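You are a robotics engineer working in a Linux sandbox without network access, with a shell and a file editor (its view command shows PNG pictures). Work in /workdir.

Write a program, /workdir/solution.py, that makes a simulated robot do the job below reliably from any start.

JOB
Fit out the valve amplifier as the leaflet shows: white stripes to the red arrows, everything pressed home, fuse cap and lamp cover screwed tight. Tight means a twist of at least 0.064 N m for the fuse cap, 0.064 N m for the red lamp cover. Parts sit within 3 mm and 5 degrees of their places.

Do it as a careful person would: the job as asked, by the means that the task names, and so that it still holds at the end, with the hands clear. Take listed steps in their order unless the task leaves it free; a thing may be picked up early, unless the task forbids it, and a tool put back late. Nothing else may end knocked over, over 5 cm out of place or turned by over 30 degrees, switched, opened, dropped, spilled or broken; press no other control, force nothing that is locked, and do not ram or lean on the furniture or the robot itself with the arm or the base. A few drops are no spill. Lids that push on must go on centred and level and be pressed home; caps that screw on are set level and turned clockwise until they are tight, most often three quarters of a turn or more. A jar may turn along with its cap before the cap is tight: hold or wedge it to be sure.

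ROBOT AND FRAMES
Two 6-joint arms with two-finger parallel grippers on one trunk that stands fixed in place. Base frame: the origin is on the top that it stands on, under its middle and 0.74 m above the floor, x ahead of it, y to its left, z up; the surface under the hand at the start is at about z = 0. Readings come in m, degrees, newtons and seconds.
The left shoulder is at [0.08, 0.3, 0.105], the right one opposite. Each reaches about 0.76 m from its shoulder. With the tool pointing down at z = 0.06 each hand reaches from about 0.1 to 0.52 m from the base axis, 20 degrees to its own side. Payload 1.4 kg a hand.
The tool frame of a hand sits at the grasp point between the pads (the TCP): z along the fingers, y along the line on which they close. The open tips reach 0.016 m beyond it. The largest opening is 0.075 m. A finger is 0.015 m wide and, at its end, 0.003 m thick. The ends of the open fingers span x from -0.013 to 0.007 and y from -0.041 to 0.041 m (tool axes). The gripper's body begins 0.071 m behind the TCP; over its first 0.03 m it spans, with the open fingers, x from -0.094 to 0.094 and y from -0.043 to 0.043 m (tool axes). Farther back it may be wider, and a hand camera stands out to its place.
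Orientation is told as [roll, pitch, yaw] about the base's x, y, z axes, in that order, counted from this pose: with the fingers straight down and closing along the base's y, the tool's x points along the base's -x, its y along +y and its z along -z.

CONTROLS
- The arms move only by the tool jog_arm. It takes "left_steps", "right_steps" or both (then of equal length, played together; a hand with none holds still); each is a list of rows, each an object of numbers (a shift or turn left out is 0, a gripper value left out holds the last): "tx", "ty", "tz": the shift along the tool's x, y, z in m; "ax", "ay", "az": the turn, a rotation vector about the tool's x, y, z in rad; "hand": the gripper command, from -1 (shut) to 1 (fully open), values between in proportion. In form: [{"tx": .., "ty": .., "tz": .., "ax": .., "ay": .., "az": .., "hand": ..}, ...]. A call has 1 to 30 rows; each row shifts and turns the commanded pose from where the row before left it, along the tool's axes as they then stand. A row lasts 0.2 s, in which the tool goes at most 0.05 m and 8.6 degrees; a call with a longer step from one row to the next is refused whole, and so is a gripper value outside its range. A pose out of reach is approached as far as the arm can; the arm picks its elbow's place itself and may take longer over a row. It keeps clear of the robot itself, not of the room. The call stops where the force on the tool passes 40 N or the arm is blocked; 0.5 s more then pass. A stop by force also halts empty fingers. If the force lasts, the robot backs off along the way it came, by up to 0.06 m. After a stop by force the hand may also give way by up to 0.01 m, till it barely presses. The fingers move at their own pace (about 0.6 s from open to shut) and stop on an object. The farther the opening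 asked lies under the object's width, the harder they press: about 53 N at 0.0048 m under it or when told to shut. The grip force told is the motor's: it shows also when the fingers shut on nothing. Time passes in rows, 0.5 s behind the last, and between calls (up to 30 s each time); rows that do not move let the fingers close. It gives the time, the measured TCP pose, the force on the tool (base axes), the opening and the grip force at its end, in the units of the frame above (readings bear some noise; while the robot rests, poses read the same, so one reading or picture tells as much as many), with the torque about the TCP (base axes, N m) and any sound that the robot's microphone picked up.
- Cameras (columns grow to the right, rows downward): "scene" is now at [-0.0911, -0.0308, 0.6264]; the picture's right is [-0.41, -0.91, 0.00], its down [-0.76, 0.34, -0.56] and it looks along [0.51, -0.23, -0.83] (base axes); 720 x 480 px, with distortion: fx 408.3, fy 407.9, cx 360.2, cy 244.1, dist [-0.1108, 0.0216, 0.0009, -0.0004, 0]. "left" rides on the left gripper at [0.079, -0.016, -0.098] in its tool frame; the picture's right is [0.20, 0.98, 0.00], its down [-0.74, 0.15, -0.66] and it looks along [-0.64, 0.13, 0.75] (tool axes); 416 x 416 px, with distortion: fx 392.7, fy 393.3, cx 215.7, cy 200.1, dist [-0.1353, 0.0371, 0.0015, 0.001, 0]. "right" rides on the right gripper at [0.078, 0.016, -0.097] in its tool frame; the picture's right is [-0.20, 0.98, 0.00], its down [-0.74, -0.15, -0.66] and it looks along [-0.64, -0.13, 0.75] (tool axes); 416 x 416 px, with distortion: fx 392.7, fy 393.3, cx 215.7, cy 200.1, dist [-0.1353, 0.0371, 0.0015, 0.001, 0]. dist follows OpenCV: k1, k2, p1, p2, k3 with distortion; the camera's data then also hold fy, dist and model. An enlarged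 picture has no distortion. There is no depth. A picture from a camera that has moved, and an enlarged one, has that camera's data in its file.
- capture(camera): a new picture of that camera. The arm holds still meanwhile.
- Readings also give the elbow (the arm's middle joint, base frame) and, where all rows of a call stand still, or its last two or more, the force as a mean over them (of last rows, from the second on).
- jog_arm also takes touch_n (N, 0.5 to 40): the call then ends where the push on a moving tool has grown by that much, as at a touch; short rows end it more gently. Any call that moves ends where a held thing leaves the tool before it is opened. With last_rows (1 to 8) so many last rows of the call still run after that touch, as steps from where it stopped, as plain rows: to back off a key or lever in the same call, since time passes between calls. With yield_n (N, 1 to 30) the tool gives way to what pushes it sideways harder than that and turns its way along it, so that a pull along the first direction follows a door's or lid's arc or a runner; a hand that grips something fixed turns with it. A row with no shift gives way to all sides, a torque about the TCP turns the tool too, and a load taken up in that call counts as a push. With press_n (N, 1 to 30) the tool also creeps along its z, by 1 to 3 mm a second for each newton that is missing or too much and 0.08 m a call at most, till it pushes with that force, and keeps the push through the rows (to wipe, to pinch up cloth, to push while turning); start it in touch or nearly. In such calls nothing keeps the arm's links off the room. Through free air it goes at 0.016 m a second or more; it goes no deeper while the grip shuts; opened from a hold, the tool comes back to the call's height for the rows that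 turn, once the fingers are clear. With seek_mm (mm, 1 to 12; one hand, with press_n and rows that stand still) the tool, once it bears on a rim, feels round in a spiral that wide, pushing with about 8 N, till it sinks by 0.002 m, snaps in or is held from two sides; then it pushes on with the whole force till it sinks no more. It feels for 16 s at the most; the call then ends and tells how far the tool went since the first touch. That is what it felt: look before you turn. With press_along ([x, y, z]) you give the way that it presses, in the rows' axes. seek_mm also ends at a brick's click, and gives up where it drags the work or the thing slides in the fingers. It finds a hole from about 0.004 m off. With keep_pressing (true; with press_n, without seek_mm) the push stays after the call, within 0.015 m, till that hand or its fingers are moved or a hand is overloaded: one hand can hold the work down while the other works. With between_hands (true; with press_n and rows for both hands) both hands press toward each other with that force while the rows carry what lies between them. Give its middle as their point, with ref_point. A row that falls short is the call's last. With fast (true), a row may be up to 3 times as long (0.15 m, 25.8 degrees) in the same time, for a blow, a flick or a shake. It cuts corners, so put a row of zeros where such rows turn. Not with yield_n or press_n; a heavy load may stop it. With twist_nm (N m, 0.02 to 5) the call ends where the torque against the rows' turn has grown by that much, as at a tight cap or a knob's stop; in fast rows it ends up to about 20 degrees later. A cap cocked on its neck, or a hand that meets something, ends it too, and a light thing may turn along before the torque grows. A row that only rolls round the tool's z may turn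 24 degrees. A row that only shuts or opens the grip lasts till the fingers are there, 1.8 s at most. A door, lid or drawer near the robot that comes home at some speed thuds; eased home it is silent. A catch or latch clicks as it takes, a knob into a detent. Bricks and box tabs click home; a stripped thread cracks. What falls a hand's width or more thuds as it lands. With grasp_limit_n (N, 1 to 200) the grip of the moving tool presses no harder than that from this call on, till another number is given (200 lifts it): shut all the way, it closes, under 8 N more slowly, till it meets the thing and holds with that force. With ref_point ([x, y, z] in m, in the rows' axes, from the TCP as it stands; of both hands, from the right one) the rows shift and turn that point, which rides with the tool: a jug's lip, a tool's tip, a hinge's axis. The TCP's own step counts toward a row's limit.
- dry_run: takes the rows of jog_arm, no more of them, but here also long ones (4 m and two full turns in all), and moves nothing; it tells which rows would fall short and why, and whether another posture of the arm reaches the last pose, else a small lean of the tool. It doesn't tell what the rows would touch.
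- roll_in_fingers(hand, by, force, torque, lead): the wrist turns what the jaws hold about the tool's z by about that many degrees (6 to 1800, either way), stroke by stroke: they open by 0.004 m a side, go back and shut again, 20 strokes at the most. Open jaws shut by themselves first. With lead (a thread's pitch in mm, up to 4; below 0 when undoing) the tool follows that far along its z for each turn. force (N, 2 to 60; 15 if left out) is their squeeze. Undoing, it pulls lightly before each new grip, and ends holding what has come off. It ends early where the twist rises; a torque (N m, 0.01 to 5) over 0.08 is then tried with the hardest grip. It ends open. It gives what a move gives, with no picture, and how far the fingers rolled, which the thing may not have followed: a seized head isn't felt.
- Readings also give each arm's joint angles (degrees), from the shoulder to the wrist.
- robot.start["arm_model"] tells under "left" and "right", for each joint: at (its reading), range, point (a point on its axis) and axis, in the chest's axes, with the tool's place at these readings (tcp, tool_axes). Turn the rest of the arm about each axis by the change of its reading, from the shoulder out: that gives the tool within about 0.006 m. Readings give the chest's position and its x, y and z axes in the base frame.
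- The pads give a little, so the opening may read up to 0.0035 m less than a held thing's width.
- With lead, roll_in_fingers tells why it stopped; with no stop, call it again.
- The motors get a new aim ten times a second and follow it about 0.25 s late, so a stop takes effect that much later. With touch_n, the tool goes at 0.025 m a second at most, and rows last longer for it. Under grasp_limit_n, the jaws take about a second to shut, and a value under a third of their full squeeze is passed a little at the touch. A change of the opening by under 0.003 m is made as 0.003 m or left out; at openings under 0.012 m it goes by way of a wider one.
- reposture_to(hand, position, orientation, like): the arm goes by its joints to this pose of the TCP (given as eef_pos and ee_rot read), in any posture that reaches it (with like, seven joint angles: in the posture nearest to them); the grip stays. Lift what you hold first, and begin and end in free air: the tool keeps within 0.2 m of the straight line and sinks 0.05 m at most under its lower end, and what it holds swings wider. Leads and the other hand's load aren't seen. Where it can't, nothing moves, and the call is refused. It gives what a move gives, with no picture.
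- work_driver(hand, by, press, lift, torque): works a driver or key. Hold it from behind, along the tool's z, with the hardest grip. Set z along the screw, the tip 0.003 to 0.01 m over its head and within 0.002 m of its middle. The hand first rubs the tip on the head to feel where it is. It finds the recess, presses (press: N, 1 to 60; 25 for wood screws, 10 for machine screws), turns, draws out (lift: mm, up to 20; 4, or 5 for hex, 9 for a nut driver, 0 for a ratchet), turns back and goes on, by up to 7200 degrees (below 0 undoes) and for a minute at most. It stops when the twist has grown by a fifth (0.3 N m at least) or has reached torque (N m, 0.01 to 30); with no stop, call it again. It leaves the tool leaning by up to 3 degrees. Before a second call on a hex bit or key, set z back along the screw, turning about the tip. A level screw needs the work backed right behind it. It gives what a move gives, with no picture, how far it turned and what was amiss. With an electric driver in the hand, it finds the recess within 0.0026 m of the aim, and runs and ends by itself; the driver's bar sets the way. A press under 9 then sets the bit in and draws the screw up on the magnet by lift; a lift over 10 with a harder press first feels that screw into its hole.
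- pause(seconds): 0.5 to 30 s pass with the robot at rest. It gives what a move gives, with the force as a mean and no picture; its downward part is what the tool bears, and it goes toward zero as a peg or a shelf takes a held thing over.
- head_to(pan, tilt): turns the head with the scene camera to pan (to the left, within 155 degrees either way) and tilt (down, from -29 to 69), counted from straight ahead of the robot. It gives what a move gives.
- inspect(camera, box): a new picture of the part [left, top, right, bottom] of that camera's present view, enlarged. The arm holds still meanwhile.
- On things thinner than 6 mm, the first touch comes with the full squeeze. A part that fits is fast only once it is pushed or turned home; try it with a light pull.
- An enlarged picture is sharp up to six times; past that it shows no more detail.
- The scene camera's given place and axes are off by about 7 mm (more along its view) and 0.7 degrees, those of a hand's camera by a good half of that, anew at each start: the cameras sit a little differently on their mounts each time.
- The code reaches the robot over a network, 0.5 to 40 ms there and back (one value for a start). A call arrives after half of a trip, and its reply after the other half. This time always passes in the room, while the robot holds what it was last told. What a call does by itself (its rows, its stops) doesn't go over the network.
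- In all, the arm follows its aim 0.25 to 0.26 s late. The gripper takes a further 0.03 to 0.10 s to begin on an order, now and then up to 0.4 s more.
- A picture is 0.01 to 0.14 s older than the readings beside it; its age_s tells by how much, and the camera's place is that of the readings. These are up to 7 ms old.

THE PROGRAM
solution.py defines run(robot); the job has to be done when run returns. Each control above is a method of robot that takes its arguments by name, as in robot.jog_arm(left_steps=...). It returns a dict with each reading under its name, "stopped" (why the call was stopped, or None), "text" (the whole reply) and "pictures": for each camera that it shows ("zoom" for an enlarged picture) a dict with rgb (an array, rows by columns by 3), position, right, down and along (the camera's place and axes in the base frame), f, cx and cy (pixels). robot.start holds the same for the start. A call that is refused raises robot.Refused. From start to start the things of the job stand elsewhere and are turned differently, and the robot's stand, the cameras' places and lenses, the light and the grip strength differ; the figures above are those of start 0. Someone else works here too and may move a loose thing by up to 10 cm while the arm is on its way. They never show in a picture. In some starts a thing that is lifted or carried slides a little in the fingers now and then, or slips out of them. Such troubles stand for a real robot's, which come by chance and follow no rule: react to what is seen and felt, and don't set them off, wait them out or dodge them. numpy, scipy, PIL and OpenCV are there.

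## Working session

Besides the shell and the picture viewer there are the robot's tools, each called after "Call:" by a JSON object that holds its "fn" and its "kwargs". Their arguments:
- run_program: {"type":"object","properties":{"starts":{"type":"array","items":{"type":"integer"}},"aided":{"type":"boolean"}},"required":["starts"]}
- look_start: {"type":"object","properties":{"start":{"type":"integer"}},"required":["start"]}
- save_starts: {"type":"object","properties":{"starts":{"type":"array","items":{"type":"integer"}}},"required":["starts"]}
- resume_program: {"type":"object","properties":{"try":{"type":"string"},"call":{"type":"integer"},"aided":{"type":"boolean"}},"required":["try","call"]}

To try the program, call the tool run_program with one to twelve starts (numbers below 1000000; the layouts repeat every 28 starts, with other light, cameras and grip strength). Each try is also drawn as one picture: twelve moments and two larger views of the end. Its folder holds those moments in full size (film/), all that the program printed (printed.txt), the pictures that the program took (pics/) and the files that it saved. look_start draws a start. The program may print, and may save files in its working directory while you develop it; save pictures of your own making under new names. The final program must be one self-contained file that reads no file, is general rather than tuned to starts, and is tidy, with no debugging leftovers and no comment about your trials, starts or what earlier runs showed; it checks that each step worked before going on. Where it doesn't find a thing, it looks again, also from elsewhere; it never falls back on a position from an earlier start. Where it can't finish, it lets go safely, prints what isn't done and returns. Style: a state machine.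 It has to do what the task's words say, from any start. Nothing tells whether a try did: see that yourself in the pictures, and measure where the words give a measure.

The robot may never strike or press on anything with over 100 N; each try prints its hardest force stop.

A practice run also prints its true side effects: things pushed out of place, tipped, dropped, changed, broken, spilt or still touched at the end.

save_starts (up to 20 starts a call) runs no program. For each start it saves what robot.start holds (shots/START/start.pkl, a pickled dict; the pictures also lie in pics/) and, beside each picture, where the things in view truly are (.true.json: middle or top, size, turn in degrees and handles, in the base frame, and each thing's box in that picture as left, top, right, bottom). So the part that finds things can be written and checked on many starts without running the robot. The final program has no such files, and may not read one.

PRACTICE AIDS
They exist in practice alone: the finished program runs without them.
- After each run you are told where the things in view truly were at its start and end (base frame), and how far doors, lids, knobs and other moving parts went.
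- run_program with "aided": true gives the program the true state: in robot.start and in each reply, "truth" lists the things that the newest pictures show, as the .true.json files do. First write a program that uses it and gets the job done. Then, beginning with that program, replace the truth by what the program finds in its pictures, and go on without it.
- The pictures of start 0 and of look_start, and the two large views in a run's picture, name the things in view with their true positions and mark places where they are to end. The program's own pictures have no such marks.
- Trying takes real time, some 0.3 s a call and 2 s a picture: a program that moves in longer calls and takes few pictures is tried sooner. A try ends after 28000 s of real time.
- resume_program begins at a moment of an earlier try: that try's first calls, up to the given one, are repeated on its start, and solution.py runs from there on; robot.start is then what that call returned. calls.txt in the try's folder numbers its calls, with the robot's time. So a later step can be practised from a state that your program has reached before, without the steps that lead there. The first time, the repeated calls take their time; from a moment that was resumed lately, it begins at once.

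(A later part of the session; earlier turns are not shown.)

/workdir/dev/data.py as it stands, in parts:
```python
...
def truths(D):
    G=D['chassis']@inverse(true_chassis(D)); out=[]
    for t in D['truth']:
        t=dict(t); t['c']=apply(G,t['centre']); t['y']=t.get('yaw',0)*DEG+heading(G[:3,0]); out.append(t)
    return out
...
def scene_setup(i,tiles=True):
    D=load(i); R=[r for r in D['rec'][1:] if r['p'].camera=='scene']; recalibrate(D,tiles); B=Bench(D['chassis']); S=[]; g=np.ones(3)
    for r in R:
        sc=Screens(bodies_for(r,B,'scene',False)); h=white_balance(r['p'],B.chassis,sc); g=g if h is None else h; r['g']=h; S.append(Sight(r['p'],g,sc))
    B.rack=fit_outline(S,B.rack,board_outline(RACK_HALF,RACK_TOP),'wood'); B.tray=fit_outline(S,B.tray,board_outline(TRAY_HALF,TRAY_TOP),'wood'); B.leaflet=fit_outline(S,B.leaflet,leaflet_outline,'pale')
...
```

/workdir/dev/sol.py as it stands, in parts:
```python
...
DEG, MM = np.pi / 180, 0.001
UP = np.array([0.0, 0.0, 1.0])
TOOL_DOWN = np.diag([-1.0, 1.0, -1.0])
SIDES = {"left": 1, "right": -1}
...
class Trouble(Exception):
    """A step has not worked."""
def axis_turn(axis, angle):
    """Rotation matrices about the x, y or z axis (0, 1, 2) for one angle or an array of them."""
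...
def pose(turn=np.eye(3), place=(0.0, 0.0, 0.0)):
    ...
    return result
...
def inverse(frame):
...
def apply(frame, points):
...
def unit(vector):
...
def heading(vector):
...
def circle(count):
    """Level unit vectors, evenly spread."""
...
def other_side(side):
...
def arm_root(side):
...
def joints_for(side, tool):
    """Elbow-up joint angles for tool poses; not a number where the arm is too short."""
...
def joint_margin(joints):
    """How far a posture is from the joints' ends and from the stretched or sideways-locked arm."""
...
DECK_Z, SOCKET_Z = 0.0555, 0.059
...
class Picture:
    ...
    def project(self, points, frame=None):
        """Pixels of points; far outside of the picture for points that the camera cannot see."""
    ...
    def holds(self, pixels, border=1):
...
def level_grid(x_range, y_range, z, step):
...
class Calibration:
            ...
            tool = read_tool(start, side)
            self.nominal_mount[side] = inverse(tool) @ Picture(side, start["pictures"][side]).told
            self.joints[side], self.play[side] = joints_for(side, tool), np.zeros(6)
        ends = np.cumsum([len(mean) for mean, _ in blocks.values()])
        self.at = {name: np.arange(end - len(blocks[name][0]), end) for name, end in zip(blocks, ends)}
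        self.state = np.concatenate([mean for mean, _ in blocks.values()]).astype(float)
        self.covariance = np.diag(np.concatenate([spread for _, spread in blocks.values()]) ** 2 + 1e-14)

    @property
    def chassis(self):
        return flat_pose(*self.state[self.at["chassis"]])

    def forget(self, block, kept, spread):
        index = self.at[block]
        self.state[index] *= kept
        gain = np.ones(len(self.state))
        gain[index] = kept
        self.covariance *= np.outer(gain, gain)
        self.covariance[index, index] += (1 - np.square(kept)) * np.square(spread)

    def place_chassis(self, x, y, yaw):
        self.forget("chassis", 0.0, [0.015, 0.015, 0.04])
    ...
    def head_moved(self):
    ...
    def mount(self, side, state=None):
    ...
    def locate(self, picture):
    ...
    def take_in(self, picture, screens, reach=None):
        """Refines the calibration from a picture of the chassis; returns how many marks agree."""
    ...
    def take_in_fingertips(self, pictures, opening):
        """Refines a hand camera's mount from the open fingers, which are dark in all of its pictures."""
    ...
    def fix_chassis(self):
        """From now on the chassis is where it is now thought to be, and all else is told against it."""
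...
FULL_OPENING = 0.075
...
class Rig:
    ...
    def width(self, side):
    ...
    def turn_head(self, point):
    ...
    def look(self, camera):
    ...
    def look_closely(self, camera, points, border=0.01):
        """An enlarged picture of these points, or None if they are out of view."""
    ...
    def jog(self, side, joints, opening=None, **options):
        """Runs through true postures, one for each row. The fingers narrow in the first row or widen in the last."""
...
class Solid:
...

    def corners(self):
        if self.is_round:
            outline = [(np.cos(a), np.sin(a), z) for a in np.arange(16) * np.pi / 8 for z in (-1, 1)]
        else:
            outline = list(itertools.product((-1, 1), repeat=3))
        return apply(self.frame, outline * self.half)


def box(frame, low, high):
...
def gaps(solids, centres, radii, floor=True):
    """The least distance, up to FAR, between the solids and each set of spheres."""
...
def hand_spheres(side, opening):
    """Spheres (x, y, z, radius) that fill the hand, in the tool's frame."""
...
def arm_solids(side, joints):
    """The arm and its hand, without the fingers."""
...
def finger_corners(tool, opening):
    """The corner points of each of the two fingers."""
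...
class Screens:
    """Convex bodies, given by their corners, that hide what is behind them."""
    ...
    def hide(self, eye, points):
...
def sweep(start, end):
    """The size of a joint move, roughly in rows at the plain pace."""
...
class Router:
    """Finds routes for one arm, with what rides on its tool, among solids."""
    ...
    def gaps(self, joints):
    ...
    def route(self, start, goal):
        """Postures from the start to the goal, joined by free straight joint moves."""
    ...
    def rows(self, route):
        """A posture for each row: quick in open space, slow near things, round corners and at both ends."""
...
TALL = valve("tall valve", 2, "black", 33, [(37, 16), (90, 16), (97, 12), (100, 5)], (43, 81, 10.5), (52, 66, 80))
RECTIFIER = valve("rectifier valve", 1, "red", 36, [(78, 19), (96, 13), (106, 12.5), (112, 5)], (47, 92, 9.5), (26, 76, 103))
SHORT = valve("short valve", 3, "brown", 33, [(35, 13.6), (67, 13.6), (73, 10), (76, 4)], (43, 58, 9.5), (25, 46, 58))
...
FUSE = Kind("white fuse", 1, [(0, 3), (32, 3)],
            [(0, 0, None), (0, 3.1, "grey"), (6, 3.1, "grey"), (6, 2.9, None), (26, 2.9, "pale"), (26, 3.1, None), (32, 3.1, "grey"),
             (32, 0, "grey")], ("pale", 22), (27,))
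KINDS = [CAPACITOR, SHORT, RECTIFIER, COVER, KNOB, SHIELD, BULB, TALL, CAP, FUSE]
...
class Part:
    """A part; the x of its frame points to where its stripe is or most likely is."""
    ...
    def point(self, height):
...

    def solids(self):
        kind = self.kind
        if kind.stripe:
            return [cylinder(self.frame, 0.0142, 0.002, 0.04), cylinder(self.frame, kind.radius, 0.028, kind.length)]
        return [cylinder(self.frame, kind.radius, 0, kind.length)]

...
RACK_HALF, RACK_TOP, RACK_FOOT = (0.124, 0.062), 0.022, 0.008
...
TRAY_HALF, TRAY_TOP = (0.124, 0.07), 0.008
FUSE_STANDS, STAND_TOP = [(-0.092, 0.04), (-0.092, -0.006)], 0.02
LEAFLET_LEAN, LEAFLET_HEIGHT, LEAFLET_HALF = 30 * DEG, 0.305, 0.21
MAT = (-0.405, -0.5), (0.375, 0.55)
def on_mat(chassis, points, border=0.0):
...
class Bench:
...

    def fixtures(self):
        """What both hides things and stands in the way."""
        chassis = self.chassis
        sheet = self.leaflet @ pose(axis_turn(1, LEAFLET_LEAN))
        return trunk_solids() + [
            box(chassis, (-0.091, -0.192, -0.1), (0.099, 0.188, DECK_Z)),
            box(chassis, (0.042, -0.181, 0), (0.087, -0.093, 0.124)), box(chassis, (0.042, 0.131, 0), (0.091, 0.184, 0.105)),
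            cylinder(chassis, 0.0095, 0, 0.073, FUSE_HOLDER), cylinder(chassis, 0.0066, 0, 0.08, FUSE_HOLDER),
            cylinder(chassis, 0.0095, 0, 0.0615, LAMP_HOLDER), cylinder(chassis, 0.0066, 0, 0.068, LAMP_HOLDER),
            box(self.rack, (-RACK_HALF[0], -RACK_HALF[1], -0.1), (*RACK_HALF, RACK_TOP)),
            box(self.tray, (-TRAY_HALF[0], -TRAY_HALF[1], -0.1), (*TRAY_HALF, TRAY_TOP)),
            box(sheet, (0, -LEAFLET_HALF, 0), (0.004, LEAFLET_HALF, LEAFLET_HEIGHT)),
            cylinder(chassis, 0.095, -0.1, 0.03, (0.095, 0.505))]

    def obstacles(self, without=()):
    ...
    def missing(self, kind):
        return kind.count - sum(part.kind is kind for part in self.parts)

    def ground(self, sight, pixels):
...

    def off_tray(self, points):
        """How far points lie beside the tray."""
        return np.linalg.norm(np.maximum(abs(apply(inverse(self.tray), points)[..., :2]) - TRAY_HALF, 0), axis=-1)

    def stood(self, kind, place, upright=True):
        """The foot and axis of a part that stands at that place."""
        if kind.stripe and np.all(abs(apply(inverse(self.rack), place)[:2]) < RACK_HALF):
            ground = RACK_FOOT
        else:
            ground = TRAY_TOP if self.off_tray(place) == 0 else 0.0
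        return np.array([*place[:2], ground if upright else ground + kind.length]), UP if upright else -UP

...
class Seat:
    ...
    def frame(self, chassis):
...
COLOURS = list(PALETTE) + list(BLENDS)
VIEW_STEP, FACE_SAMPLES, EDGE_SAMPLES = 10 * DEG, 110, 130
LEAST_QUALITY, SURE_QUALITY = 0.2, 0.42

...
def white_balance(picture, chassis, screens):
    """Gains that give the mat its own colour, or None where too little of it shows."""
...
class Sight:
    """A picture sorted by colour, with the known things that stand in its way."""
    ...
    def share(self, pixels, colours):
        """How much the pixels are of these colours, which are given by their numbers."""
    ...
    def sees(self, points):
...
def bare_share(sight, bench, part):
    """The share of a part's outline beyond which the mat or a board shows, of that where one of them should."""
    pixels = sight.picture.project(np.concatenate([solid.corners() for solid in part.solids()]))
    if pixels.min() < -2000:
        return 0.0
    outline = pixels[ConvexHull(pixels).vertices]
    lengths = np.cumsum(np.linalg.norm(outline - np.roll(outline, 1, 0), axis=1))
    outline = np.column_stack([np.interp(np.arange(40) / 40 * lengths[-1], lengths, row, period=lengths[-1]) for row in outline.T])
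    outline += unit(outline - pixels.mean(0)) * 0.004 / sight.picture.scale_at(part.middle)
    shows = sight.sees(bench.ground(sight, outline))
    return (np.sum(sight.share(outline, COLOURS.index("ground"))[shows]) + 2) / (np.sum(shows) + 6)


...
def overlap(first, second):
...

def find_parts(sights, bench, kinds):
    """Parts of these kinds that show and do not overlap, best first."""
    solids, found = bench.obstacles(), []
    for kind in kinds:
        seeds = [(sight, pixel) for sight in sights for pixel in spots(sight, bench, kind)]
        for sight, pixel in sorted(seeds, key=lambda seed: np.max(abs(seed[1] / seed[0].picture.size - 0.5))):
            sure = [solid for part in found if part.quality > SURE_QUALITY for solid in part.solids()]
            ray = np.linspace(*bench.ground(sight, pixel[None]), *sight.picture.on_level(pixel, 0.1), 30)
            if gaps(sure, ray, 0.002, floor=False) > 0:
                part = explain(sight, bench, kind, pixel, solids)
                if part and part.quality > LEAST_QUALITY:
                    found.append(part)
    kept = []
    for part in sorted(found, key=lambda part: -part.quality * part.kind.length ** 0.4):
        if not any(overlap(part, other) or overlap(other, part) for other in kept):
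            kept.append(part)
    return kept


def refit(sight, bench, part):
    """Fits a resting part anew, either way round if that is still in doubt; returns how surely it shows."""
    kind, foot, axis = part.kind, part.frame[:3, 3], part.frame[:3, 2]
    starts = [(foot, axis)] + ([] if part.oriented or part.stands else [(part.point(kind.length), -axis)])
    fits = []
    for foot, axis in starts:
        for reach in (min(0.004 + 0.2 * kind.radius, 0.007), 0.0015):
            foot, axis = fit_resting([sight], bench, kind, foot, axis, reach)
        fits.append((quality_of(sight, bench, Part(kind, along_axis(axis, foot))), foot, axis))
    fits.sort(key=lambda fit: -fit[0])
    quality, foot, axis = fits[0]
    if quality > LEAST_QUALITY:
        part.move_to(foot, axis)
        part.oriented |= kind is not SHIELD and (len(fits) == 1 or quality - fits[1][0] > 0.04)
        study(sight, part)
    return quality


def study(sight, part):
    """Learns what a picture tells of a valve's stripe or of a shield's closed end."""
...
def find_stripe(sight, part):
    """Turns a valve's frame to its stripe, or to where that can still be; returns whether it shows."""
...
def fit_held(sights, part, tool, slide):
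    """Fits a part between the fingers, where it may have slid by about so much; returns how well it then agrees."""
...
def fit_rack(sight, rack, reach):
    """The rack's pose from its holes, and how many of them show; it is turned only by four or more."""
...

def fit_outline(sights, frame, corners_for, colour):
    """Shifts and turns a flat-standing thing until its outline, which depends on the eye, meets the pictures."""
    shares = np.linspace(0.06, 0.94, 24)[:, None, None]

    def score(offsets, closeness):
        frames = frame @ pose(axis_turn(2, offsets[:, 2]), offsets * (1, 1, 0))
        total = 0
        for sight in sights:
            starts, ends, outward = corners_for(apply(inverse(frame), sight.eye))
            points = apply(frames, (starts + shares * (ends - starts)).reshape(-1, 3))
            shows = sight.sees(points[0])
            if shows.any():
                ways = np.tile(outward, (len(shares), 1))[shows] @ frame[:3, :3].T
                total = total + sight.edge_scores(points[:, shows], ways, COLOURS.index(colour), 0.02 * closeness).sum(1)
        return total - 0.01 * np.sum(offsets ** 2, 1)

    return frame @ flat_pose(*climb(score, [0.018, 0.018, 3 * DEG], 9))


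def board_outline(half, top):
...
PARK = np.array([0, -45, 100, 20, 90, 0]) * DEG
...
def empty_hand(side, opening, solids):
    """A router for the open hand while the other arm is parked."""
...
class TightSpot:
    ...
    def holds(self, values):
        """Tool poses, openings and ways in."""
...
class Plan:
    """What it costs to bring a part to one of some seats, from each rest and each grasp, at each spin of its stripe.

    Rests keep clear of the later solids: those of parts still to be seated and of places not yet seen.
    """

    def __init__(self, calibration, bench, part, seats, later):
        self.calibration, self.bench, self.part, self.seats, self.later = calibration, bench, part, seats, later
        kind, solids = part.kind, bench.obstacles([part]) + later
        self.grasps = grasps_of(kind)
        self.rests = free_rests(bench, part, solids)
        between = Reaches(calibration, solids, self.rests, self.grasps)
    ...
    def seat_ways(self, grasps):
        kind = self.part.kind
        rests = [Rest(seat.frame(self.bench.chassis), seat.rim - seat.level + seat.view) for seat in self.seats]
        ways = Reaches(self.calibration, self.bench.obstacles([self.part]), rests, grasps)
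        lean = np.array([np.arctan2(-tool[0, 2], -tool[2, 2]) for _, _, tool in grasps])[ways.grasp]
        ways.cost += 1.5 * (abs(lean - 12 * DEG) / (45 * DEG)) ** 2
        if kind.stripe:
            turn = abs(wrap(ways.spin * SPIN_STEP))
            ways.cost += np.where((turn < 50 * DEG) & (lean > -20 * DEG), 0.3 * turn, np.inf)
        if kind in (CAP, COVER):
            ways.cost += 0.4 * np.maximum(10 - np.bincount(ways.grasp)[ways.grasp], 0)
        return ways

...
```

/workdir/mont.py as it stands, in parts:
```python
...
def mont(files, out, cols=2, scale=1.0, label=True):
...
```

```bash
cd /workdir; python3 - <<'E'
def sub(f,a,b):
    s=open(f).read(); assert s.count(a)==1,(f,a,s.count(a)); open(f,'w').write(s.replace(a,b))
sub('src/70_plan.py','ways.cost += 1.5 * (abs(lean - 12 * DEG) / (45 * DEG)) ** 2','ways.cost += (1.5 if kind.length > 0.05 else 4.0) * (abs(lean - 12 * DEG) / (45 * DEG)) ** 2')
sub('src/70_plan.py','''    Rests keep clear of the later solids: those of parts still to be seated and of places not yet seen.''','''    Rests keep clear of the later solids, which are those of the parts still to be seated.''')
sub('src/50_parts.py','''    @property
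    def in_rack(self):''','''    @property
    def sure(self):
        return self.quality > (0.3 if self.kind in (TALL, RECTIFIER, SHORT) else 0.42)

    @property
    def in_rack(self):''')
sub('src/50_parts.py','''    def solids(self):
        kind = self.kind''','''    def corners(self):
        return np.concatenate([solid.corners() for solid in self.solids()])

    def solids(self):
        kind = self.kind''')
sub('src/50_parts.py','''        return kind.count - sum(part.kind is kind for part in self.parts)
''','''        return kind.count - sum(part.kind is kind and part.sure for part in self.parts)

    def loose(self, kind=None):
        return [part for part in self.parts if not part.fitted and kind in (None, part.kind)]
''')
sub('src/50_parts.py','''        if kind.stripe and np.all(abs(apply(inverse(self.rack), place)[:2]) < RACK_HALF):
            ground = RACK_FOOT
''','''        if self.on_rack(place):
            ground = RACK_FOOT if kind.stripe else RACK_TOP
''')
sub('src/50_parts.py','''    def stood(self''','''    def on_rack(self, points):
        return np.all(abs(apply(inverse(self.rack), points)[..., :2]) < RACK_HALF, -1)

    def stood(self''')
f='src/60_vision.py'
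sub(f,'LEAST_QUALITY, SURE_QUALITY = 0.2, 0.42','LEAST_QUALITY = 0.2')
sub(f,'if part.quality > SURE_QUALITY for solid','if part.quality > 0.42 for solid')
sub(f,'sight.picture.project(np.concatenate([solid.corners() for solid in part.solids()]))','sight.picture.project(part.corners())')
sub(f,'''def find_parts(sights, bench, kinds):
    """Parts of these kinds that show and do not overlap, best first."""
    solids, found = bench.obstacles(), []''','''def find_parts(sights, bench, kinds):
    """Parts of these kinds that show and do not overlap, best first."""
    solids, found = bench.fixtures() + [solid for part in bench.parts if part.sure for solid in part.solids()], []''')
sub(f,'''                    found.append(part)
''','''                    study(sight, part)
                    found.append(part)
''')
sub(f,'''def fit_outline(''','''def find_fuse(sights, bench):
    """The fuse where it stands in one of the tray's stands, or None."""
    found = []
    for foot, sight in itertools.product(apply(bench.tray, np.insert(FUSE_STANDS, 2, TRAY_TOP, axis=1)), sights):
        if sight.sees(foot + 0.025 * UP):
            fuse = Part(FUSE, pose(place=foot))
            fuse.quality = refit(sight, bench, fuse)
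            found.append(fuse)
    return max((fuse for fuse in found if fuse.quality > LEAST_QUALITY), key=lambda fuse: fuse.quality, default=None)


def fit_outline(''')
E
cat > src/80_eyes.py <<'E'


# ----------------------------------------------------------------------------
# Moving the arms about, and looking
# ----------------------------------------------------------------------------

class Arms:
    """Moves one arm at a time among all that is known, with the other one parked."""

    def __init__(self, rig, bench):
        self.rig, self.bench = rig, bench
        self.side, self.held, self.grip = "right", None, None
        self.unexplored = [box(bench.chassis, (-0.2, -0.6, -0.1), (0.5, 0.6, 0.11))]

    def router(self, side, opening):
        on_tool, other = hand_spheres(side, opening), other_side(side)
        if self.held and side == self.side:
            spheres = self.held.spheres()
            on_tool = np.vstack([on_tool, np.column_stack([apply(self.grip, spheres[:, :3]), spheres[:, 3]])])
        return Router(side, self.bench.obstacles([self.held]) + self.unexplored + arm_solids(other, self.rig.joints(other)), on_tool)

    def move(self, side, goal, opening=None):
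        router = self.router(side, min(self.rig.width(side), opening or FULL_OPENING))
        self.rig.jog(side, router.rows(router.route(self.rig.joints(side), goal)), opening, fast=True)

    def park(self, side):
        if sweep(self.rig.joints(side), PARK) > 1:
            self.move(side, PARK)

    def travel(self, side, goal, opening=None):
        self.park(other_side(side))
        self.side = side
        self.move(side, goal, opening)

    def postures(self):
        return {side: self.rig.joints(side) for side in SIDES}

    def follow(self):
        """Brings the held part's pose up to date; returns the tool's."""
        tool = self.rig.tool(self.side)
        self.held.frame = tool @ self.grip
        return tool

    def views(self, side, point, distances):
        """Postures in which the hand's camera looks at a point from clear air, and its poses there."""
        swing, slope, roll, distance = (grid.ravel() for grid in np.meshgrid(
            heading(circle(18)), np.array([5, 20, 35, 48]) * DEG, heading(circle(18)), distances))
        turns = axis_turn(2, swing) @ axis_turn(1, slope) @ axis_turn(2, roll) @ TOOL_DOWN
        cameras = pose(turns, point + distance[:, None] * (0.12 * turns[..., 1] - turns[..., 2]))
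        joints = joints_for(side, cameras @ inverse(self.rig.calibration.mount(side)))
        good = np.flatnonzero(joint_margin(joints) > 6 * DEG)
        good = good[empty_hand(side, FULL_OPENING, self.bench.obstacles() + self.unexplored).gaps(joints[good]) > 0.025]
        return joints[good], cameras[good]


class Eyes:
    """Keeps the bench and the calibration up to date from pictures."""

    def __init__(self, rig, bench, arms):
        self.rig, self.bench, self.arms = rig, bench, arms
        self.gains = {camera: np.ones(3) for camera in rig.lenses}
        self.unseen = np.zeros((0, 3))

    def screens(self, camera, without=(), fixtures=None):
        rig, solids = self.rig, list(self.bench.fixtures() if fixtures is None else fixtures)
        solids += [solid for part in self.bench.parts if part.sure and part not in without for solid in part.solids()]
        solids += [solid for side in SIDES if side != camera for solid in arm_solids(side, rig.joints(side))]
        fingers = [corners for side in SIDES for corners in finger_corners(rig.tool(side), rig.width(side))]
        return Screens([solid.corners() for solid in solids] + fingers)

    def sight(self, picture, without=(), fixtures=None):
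        screens = self.screens(picture.camera, without, fixtures)
        gains = white_balance(picture, self.bench.chassis, screens)
        if gains is not None:
            self.gains[picture.camera] = gains
        return Sight(picture, self.gains[picture.camera], screens)

    def register(self, picture, reach):
        """Takes in the marks of the chassis that a picture shows; returns how many."""
        return self.rig.calibration.take_in(picture, self.screens(picture.camera), reach)

    # Calibrating

    def calibrate(self):
        rig, bench = self.rig, self.bench
        rig.turn_head(bench.chassis[:3, 3])
        corners = apply(bench.chassis, [(x, y, DECK_Z) for x in (-0.09, 0.09) for y in (-0.17, 0.17)])
        if not self.register(rig.look_closely("scene", corners), 0.025):
            raise Trouble("the chassis does not show clearly")
        for side in SIDES:
            bench.move_chassis(rig.calibration.chassis)
            self.calibrate_arm(side)
        rig.calibration.fix_chassis()
        bench.move_chassis(rig.calibration.chassis)

    def calibrate_arm(self, side):
        """Looks at the chassis in postures that differ as much as they can."""
        rig, used, pictures, good = self.rig, [], [], 0
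        for y in (0.1, -0.1, 0.05, -0.05, 0.0, 0.1, -0.1, 0.05, -0.05):
            joints, cameras = self.arms.views(side, apply(self.bench.chassis, (0, y + 0.03 * SIDES[side], DECK_Z)), (0.22, 0.28, 0.36))
            if len(joints) and good < 5:
                novelty = np.min([np.minimum(abs(joints - before)[:, 3:], 50 * DEG).sum(1) for before in used], 0) if used else 0
                best = np.argmin(8 * cameras[:, 2, 3] + 4 * cameras[:, 2, 2] + sweep(joints, rig.joints(side)) / 10 - novelty / (30 * DEG))
                used.append(joints[best])
                self.arms.travel(side, joints[best], FULL_OPENING)
                pictures.append(rig.look(side))
                good += self.register(pictures[-1], 0.025) > 0
        self.arms.park(side)
        rig.calibration.take_in_fingertips(pictures + [rig.look(side)], rig.width(side))
        if good < 2:
            raise Trouble(f"the {side} hand's camera does not find the chassis")

    # Finding parts

    def survey(self):
        """Goes over the whole mat with the head's camera."""
        rig, bench, wide, tiles = self.rig, self.bench, [], []
        for y in np.arange(-0.39, 0.6, 0.225):
            wide.append(rig.turn_head(apply(bench.chassis, (0, y, 0))))
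            for x in (-0.23, 0, 0.24):
                tile = rig.look_closely("scene", apply(bench.chassis, [(x + u, y + v, 0.02) for u in (-0.12, 0.12) for v in (-0.113, 0.113)]), 0.05)
                if tile:
                    self.register(tile, 0.012)
                    tiles.append(tile)
        rig.calibration.head_moved()
        for picture in wide + tiles:
            rig.calibration.locate(picture)
        sights = [self.sight(picture, fixtures=bench.fixtures()[:-4]) for picture in wide + tiles]
        bench.rack = fit_outline(sights, bench.rack, board_outline(RACK_HALF, RACK_TOP), "wood")
        bench.tray = fit_outline(sights, bench.tray, board_outline(TRAY_HALF, TRAY_TOP), "wood")
        bench.leaflet = fit_outline(sights, bench.leaflet, leaflet_outline, "pale")
        sights, screens = sights[len(wide):], self.screens("scene")
        for sight in sights:
            sight.screens = screens
        bench.rack = max((fit_rack(sight, bench.rack, 0.008) for sight in sights), key=lambda fit: fit[1])[0]
        self.arms.unexplored, self.unseen = [], bench.ground_cells()
        self.take_stock(sights)

    def take_stock(self, sights):
        """Adds the parts that show to the bench, in the place of doubtful ones, and strikes off the ground that was seen."""
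        bench = self.bench
        bench.parts = [part for part in bench.parts if part.sure or not any(sight.sees(part.middle) for sight in sights)]
        fuse = find_fuse(sights, bench) if bench.missing(FUSE) else None
        bench.parts += [fuse] if fuse else []
        for part in find_parts(sights, bench, [kind for kind in KINDS if kind is not FUSE or bench.missing(FUSE)]):
            if not any(overlap(part, other) or overlap(other, part) for other in bench.parts):
                bench.parts.append(part)
        ranked = sorted(bench.parts, key=lambda part: -part.quality - part.fitted)
        bench.parts = [part for kind in KINDS for part in [part for part in ranked if part.kind is kind][:kind.count]]
        for sight in sights:
            pixels = sight.picture.project(self.unseen)
            bare = (sight.share(pixels, COLOURS.index("ground")) > 0.6) | (sight.picture.camera != "scene")
            self.unseen = self.unseen[~(bare & sight.picture.holds(pixels, 25) & sight.sees(self.unseen))]

    def search(self):
        """Looks with a hand's camera at the likeliest ground not yet seen; returns whether there was any."""
        rig, bench = self.rig, self.bench
        sure = [solid for part in bench.parts if part.sure for solid in part.solids()]
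        while len(self.unseen):
            weights = bench.chance_of_parts(self.unseen) * (gaps(sure, self.unseen[:, None], 0.006, floor=False) > 0)
            for part in bench.parts:
                weights += (not part.sure) * 5 * (np.linalg.norm(self.unseen - part.middle, axis=1) < 0.025)
            apart = np.linalg.norm(self.unseen[:, None] - self.unseen, axis=-1)
            centre = np.argmax((apart < 0.07) @ weights)
            if weights[apart[centre] < 0.07].sum() < 2:
                break
            near, choices = apart[centre] < 0.16, []
            screens = Screens([solid.corners() for solid in bench.fixtures() + sure])
            for side in SIDES:
                joints, cameras = self.arms.views(side, self.unseen[centre], (0.24, 0.32))
                effort = sweep(joints, rig.joints(side)) / 60 + 0.1 * (side != self.arms.side)
                for index in np.argsort(effort + cameras[:, 2, 2])[:120:2]:
                    pixels = rig.lenses[side].project(self.unseen[near], cameras[index])
                    shows = rig.lenses[side].holds(pixels, 30) & (pixels[:, 1] < 280) & ~screens.hide(cameras[index, :3, 3], self.unseen[near])
                    choices.append((weights[near] @ shows * np.exp(-effort[index]), side, joints[index]))
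            gain, side, joints = max(choices, key=lambda choice: choice[0], default=(0, None, None))
            if gain > 1:
                self.arms.travel(side, joints, FULL_OPENING)
                picture = rig.look(side)
                self.register(picture, 0.008)
                self.take_stock([self.sight(picture)])
                self.unseen = self.unseen[np.linalg.norm(self.unseen - (cameras[0, :3, 3] * 0 + self.centre_of(picture)), axis=1) > 0.0]
                return True
            self.unseen = self.unseen[apart[centre] > 0.04]
        return False

    # Looking at one part

    def check(self, picture, part):
        """Fits a resting part to a picture; one that is not there any more is looked for nearby or else given up."""
        bench = self.bench
        self.register(picture, 0.008)
        sight = self.sight(picture, [part])
        if part.in_rack:
            bench.rack = fit_rack(sight, bench.rack, 0.008)[0]
        part.quality = refit(sight, bench, part)
        if not part.sure:
            bench.parts.remove(part)
            self.take_stock([sight])
            raise Trouble(f"no {part.kind.name} shows where it was expected")

    def examine(self, part):
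        """Looks at a part from where its end shows."""
        rig, choices = self.rig, []
        ends = part.point(np.array([-0.002, part.kind.length + 0.002]))
        screens = Screens([solid.corners() for solid in self.bench.obstacles([part])])
        for side in SIDES:
            joints, cameras = self.arms.views(side, part.middle, (0.2, 0.27))
            facing = unit(cameras[:, :3, 3] - part.middle) @ part.frame[:3, 2]
            costs = sweep(joints, rig.joints(side)) / 15 + (side != self.arms.side) + 6 * abs(abs(facing) - 0.65)
            for index in np.argsort(costs)[:40]:
                hidden = screens.hide(cameras[index, :3, 3], np.vstack([part.corners(), ends[int(facing[index] > 0)] + 0.011 * circle(32)]))
                choices.append((costs[index] + 8 * hidden.mean(), side, joints[index]))
        if not choices:
            raise Trouble(f"there is no good view of the {part.kind.name}")
        _, side, joints = sorted(choices, key=lambda choice: choice[0])[min(5 * part.setbacks, len(choices) - 1)]
        self.arms.travel(side, joints, FULL_OPENING)
        self.check(rig.look(side), part)

    def look_in_hand(self, slide, target=None):
        """Measures how the part sits between the fingers; returns the sight, which also takes in the target."""
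        arms, rig, part = self.arms, self.rig, self.arms.held
        arms.follow()
        picture = rig.look(arms.side)
        if target is not None:
            self.register(picture, 0.006)
        tool = arms.follow()
        if part.kind.length < 0.05:
            picture = rig.look_closely(arms.side, np.vstack([part.corners()] + ([] if target is None else [target])), 0.012) or picture
        sight = self.sight(picture, [part])
        self.in_hand = fit_held([sight], part, tool, slide)
        self.stripe_shows = bool(part.kind.stripe) and find_stripe(sight, part)
        arms.grip = inverse(tool) @ part.frame
        sight.screens = self.screens(arms.side, fixtures=self.bench.fixtures()[:10])
        return sight
E
python3 - <<'E'
def sub(f,a,b):
    s=open(f).read(); assert s.count(a)==1,(f,a,s.count(a)); open(f,'w').write(s.replace(a,b))
f='/workdir/src/80_eyes.py'
sub(f,'''                self.unseen = self.unseen[np.linalg.norm(self.unseen - (cameras[0, :3, 3] * 0 + self.centre_of(picture)), axis=1) > 0.0]
''','''                self.unseen = self.unseen[np.linalg.norm(self.unseen - target, axis=1) > 0.02]
''')
sub(f,"            near, choices = apart[centre] < 0.16, []","            target, near, choices = self.unseen[centre], apart[centre] < 0.16, []")
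sub(f,"self.arms.views(side, self.unseen[centre], (0.24, 0.32))","self.arms.views(side, target, (0.24, 0.32))")
f='/workdir/src/50_parts.py'
sub(f,'''    def fixtures(self):''','''    def move_chassis(self, chassis):
        """Takes a better pose of the chassis, and with it of what is so far only known by it."""
        change, self.chassis = chassis @ inverse(self.chassis), chassis
        self.rack, self.tray, self.leaflet = change @ self.rack, change @ self.tray, change @ self.leaflet

    def fixtures(self):''')
sub(f,'''    def off_tray(self''','''    def ground_cells(self):
        """Points just above all the open ground."""
        cells = apply(self.chassis, level_grid(*np.transpose(MAT), 0.008, 0.015).reshape(-1, 3))
        cells[:, 2] += np.where(self.on_rack(cells), RACK_TOP, TRAY_TOP * (self.off_tray(cells) == 0))
        return cells[(gaps(self.fixtures(), cells[:, None], 0.005, floor=False) > 0) & (self.chance_of_parts(cells) > 0)]

    def chance_of_parts(self, points):
        """How likely a part is to be at these places: within an arm's reach, and hardly behind the leaflet."""
        reach = np.min([np.linalg.norm(points - arm_root(side), axis=1) for side in SIDES], 0)
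        x, y, _ = apply(inverse(self.leaflet), points).T
        chance = (reach < 0.72) * on_mat(self.chassis, points, 0.015) * np.interp(points[:, 0], (0.03, 0.12), (0.0, 1.0))
        return chance * np.where((x > 0) & (abs(y) < LEAFLET_HALF), 0.1, 1.0)

    def off_tray(self''')
E
cat src/*.py > dev/sol.py; cat > /tmp/w/unseen.py <<'E'
import sys; sys.path.insert(0,'/workdir/dev')
from data import *
ims=[]
for i in (0,2,5,9,13,17):
    D,B,tiles,wides=scene_setup(i); E=Eyes.__new__(Eyes); E.bench=B; E.unseen=B.ground_cells(); t=time.time()
    B.rack,n=max((fit_rack(s,B.rack,.008) for s in tiles),key=lambda f:f[1]); E.take_stock(tiles)
    print(i,'%.1fs'%(time.time()-t),n,[(k.name,B.missing(k)) for k in KINDS if B.missing(k)],[(p.kind.name[:6],round(p.quality,2)) for p in B.parts if not p.sure or p.kind is FUSE])
    im=np.zeros((420,540,3),np.uint8); P=lambda p:(int((.56-apply(inverse(B.chassis),p)[1])*500),int((.39-apply(inverse(B.chassis),p)[0])*500))
    for c,w in zip(E.unseen,B.chance_of_parts(E.unseen)): cv2.circle(im,P(c),3,(0,0,int(60+195*w)),-1)
    for s in B.fixtures()+[x for p in B.parts for x in p.solids()]: cv2.polylines(im,[cv2.convexHull(np.array([P(c) for c in s.corners()]))],True,(200,200,200))
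    for t in truths(D):
        if t['name'] in [k.name for k in KINDS]: cv2.circle(im,P(t['c']),3,(0,255,0),-1)
    ims.append(im)
mont(ims,'/tmp/a.png',3)
E
rm -f /tmp/a.png; python3 /tmp/w/unseen.py
```

```text
Traceback (most recent call last):
  File "/tmp/w/unseen.py", line 5, in <module>
    D,B,tiles,wides=scene_setup(i); E=Eyes.__new__(Eyes); E.bench=B; E.unseen=B.ground_cells(); t=time.time()
                    ~~~~~~~~~~~^^^
  File "/workdir/dev/data.py", line 46, in scene_setup
    D=load(i); R=[r for r in D['rec'][1:] if r['p'].camera=='scene']; recalibrate(D,tiles); B=Bench(D['chassis']); S=[]; g=np.ones(3)
                                                                      ~~~~~~~~~~~^^^^^^^^^
  File "/workdir/dev/data.py", line 41, in recalibrate
    elif r['tag']=='tile': r['n']=C.take_in(r['p'],.012)
                                  ~~~~~~~~~^^^^^^^^^^^^^
  File "/workdir/dev/sol.py", line 447, in take_in
    points, pixels = chassis_marks(picture, chassis, screens)
                     ~~~~~~~~~~~~~^^^^^^^^^^^^^^^^^^^^^^^^^^^
  File "/workdir/dev/sol.py", line 317, in chassis_marks
    shows = (unit(eye - places)[:, 2] > 0.2) & picture.holds(picture.project(places), 0) & ~screens.hide(eye, places)
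                                                                                            ^^^^^^^^^^^^
AttributeError: 'float' object has no attribute 'hide'
```

View /tmp/a.png

```text
The path /tmp/a.png does not exist. Please provide a valid path.
```

```bash
cd /workdir; ls; wc -l src/*.py dev/*.py; cat build.sh
```

```text
bak
build.sh
dev
mont.py
pics
runs
shots
solution.py
src
start0
   190 src/10_geometry.py
   321 src/20_calibration.py
   190 src/30_rig.py
   232 src/40_space.py
   283 src/50_parts.py
   430 src/60_vision.py
   303 src/70_plan.py
   235 src/80_eyes.py
    51 dev/data.py
    27 dev/e1.py
    30 dev/e2.py
    47 dev/e3.py
    36 dev/e4.py
    39 dev/e5.py
    53 dev/e6.py
    69 dev/exp.py
    73 dev/kin0.py
  2184 dev/sol.py
    36 dev/symb.py
    18 dev/why.py
  4847 total
#!/bin/bash
# build.sh            -> pure solution.py ;  build.sh dev/xxx.py -> dev wrapper as solution.py
cd /workdir; cat src/*.py > dev/sol.py
if [ -n "$1" ]; then cp $1 solution.py; else cp dev/sol.py solution.py; fi
```

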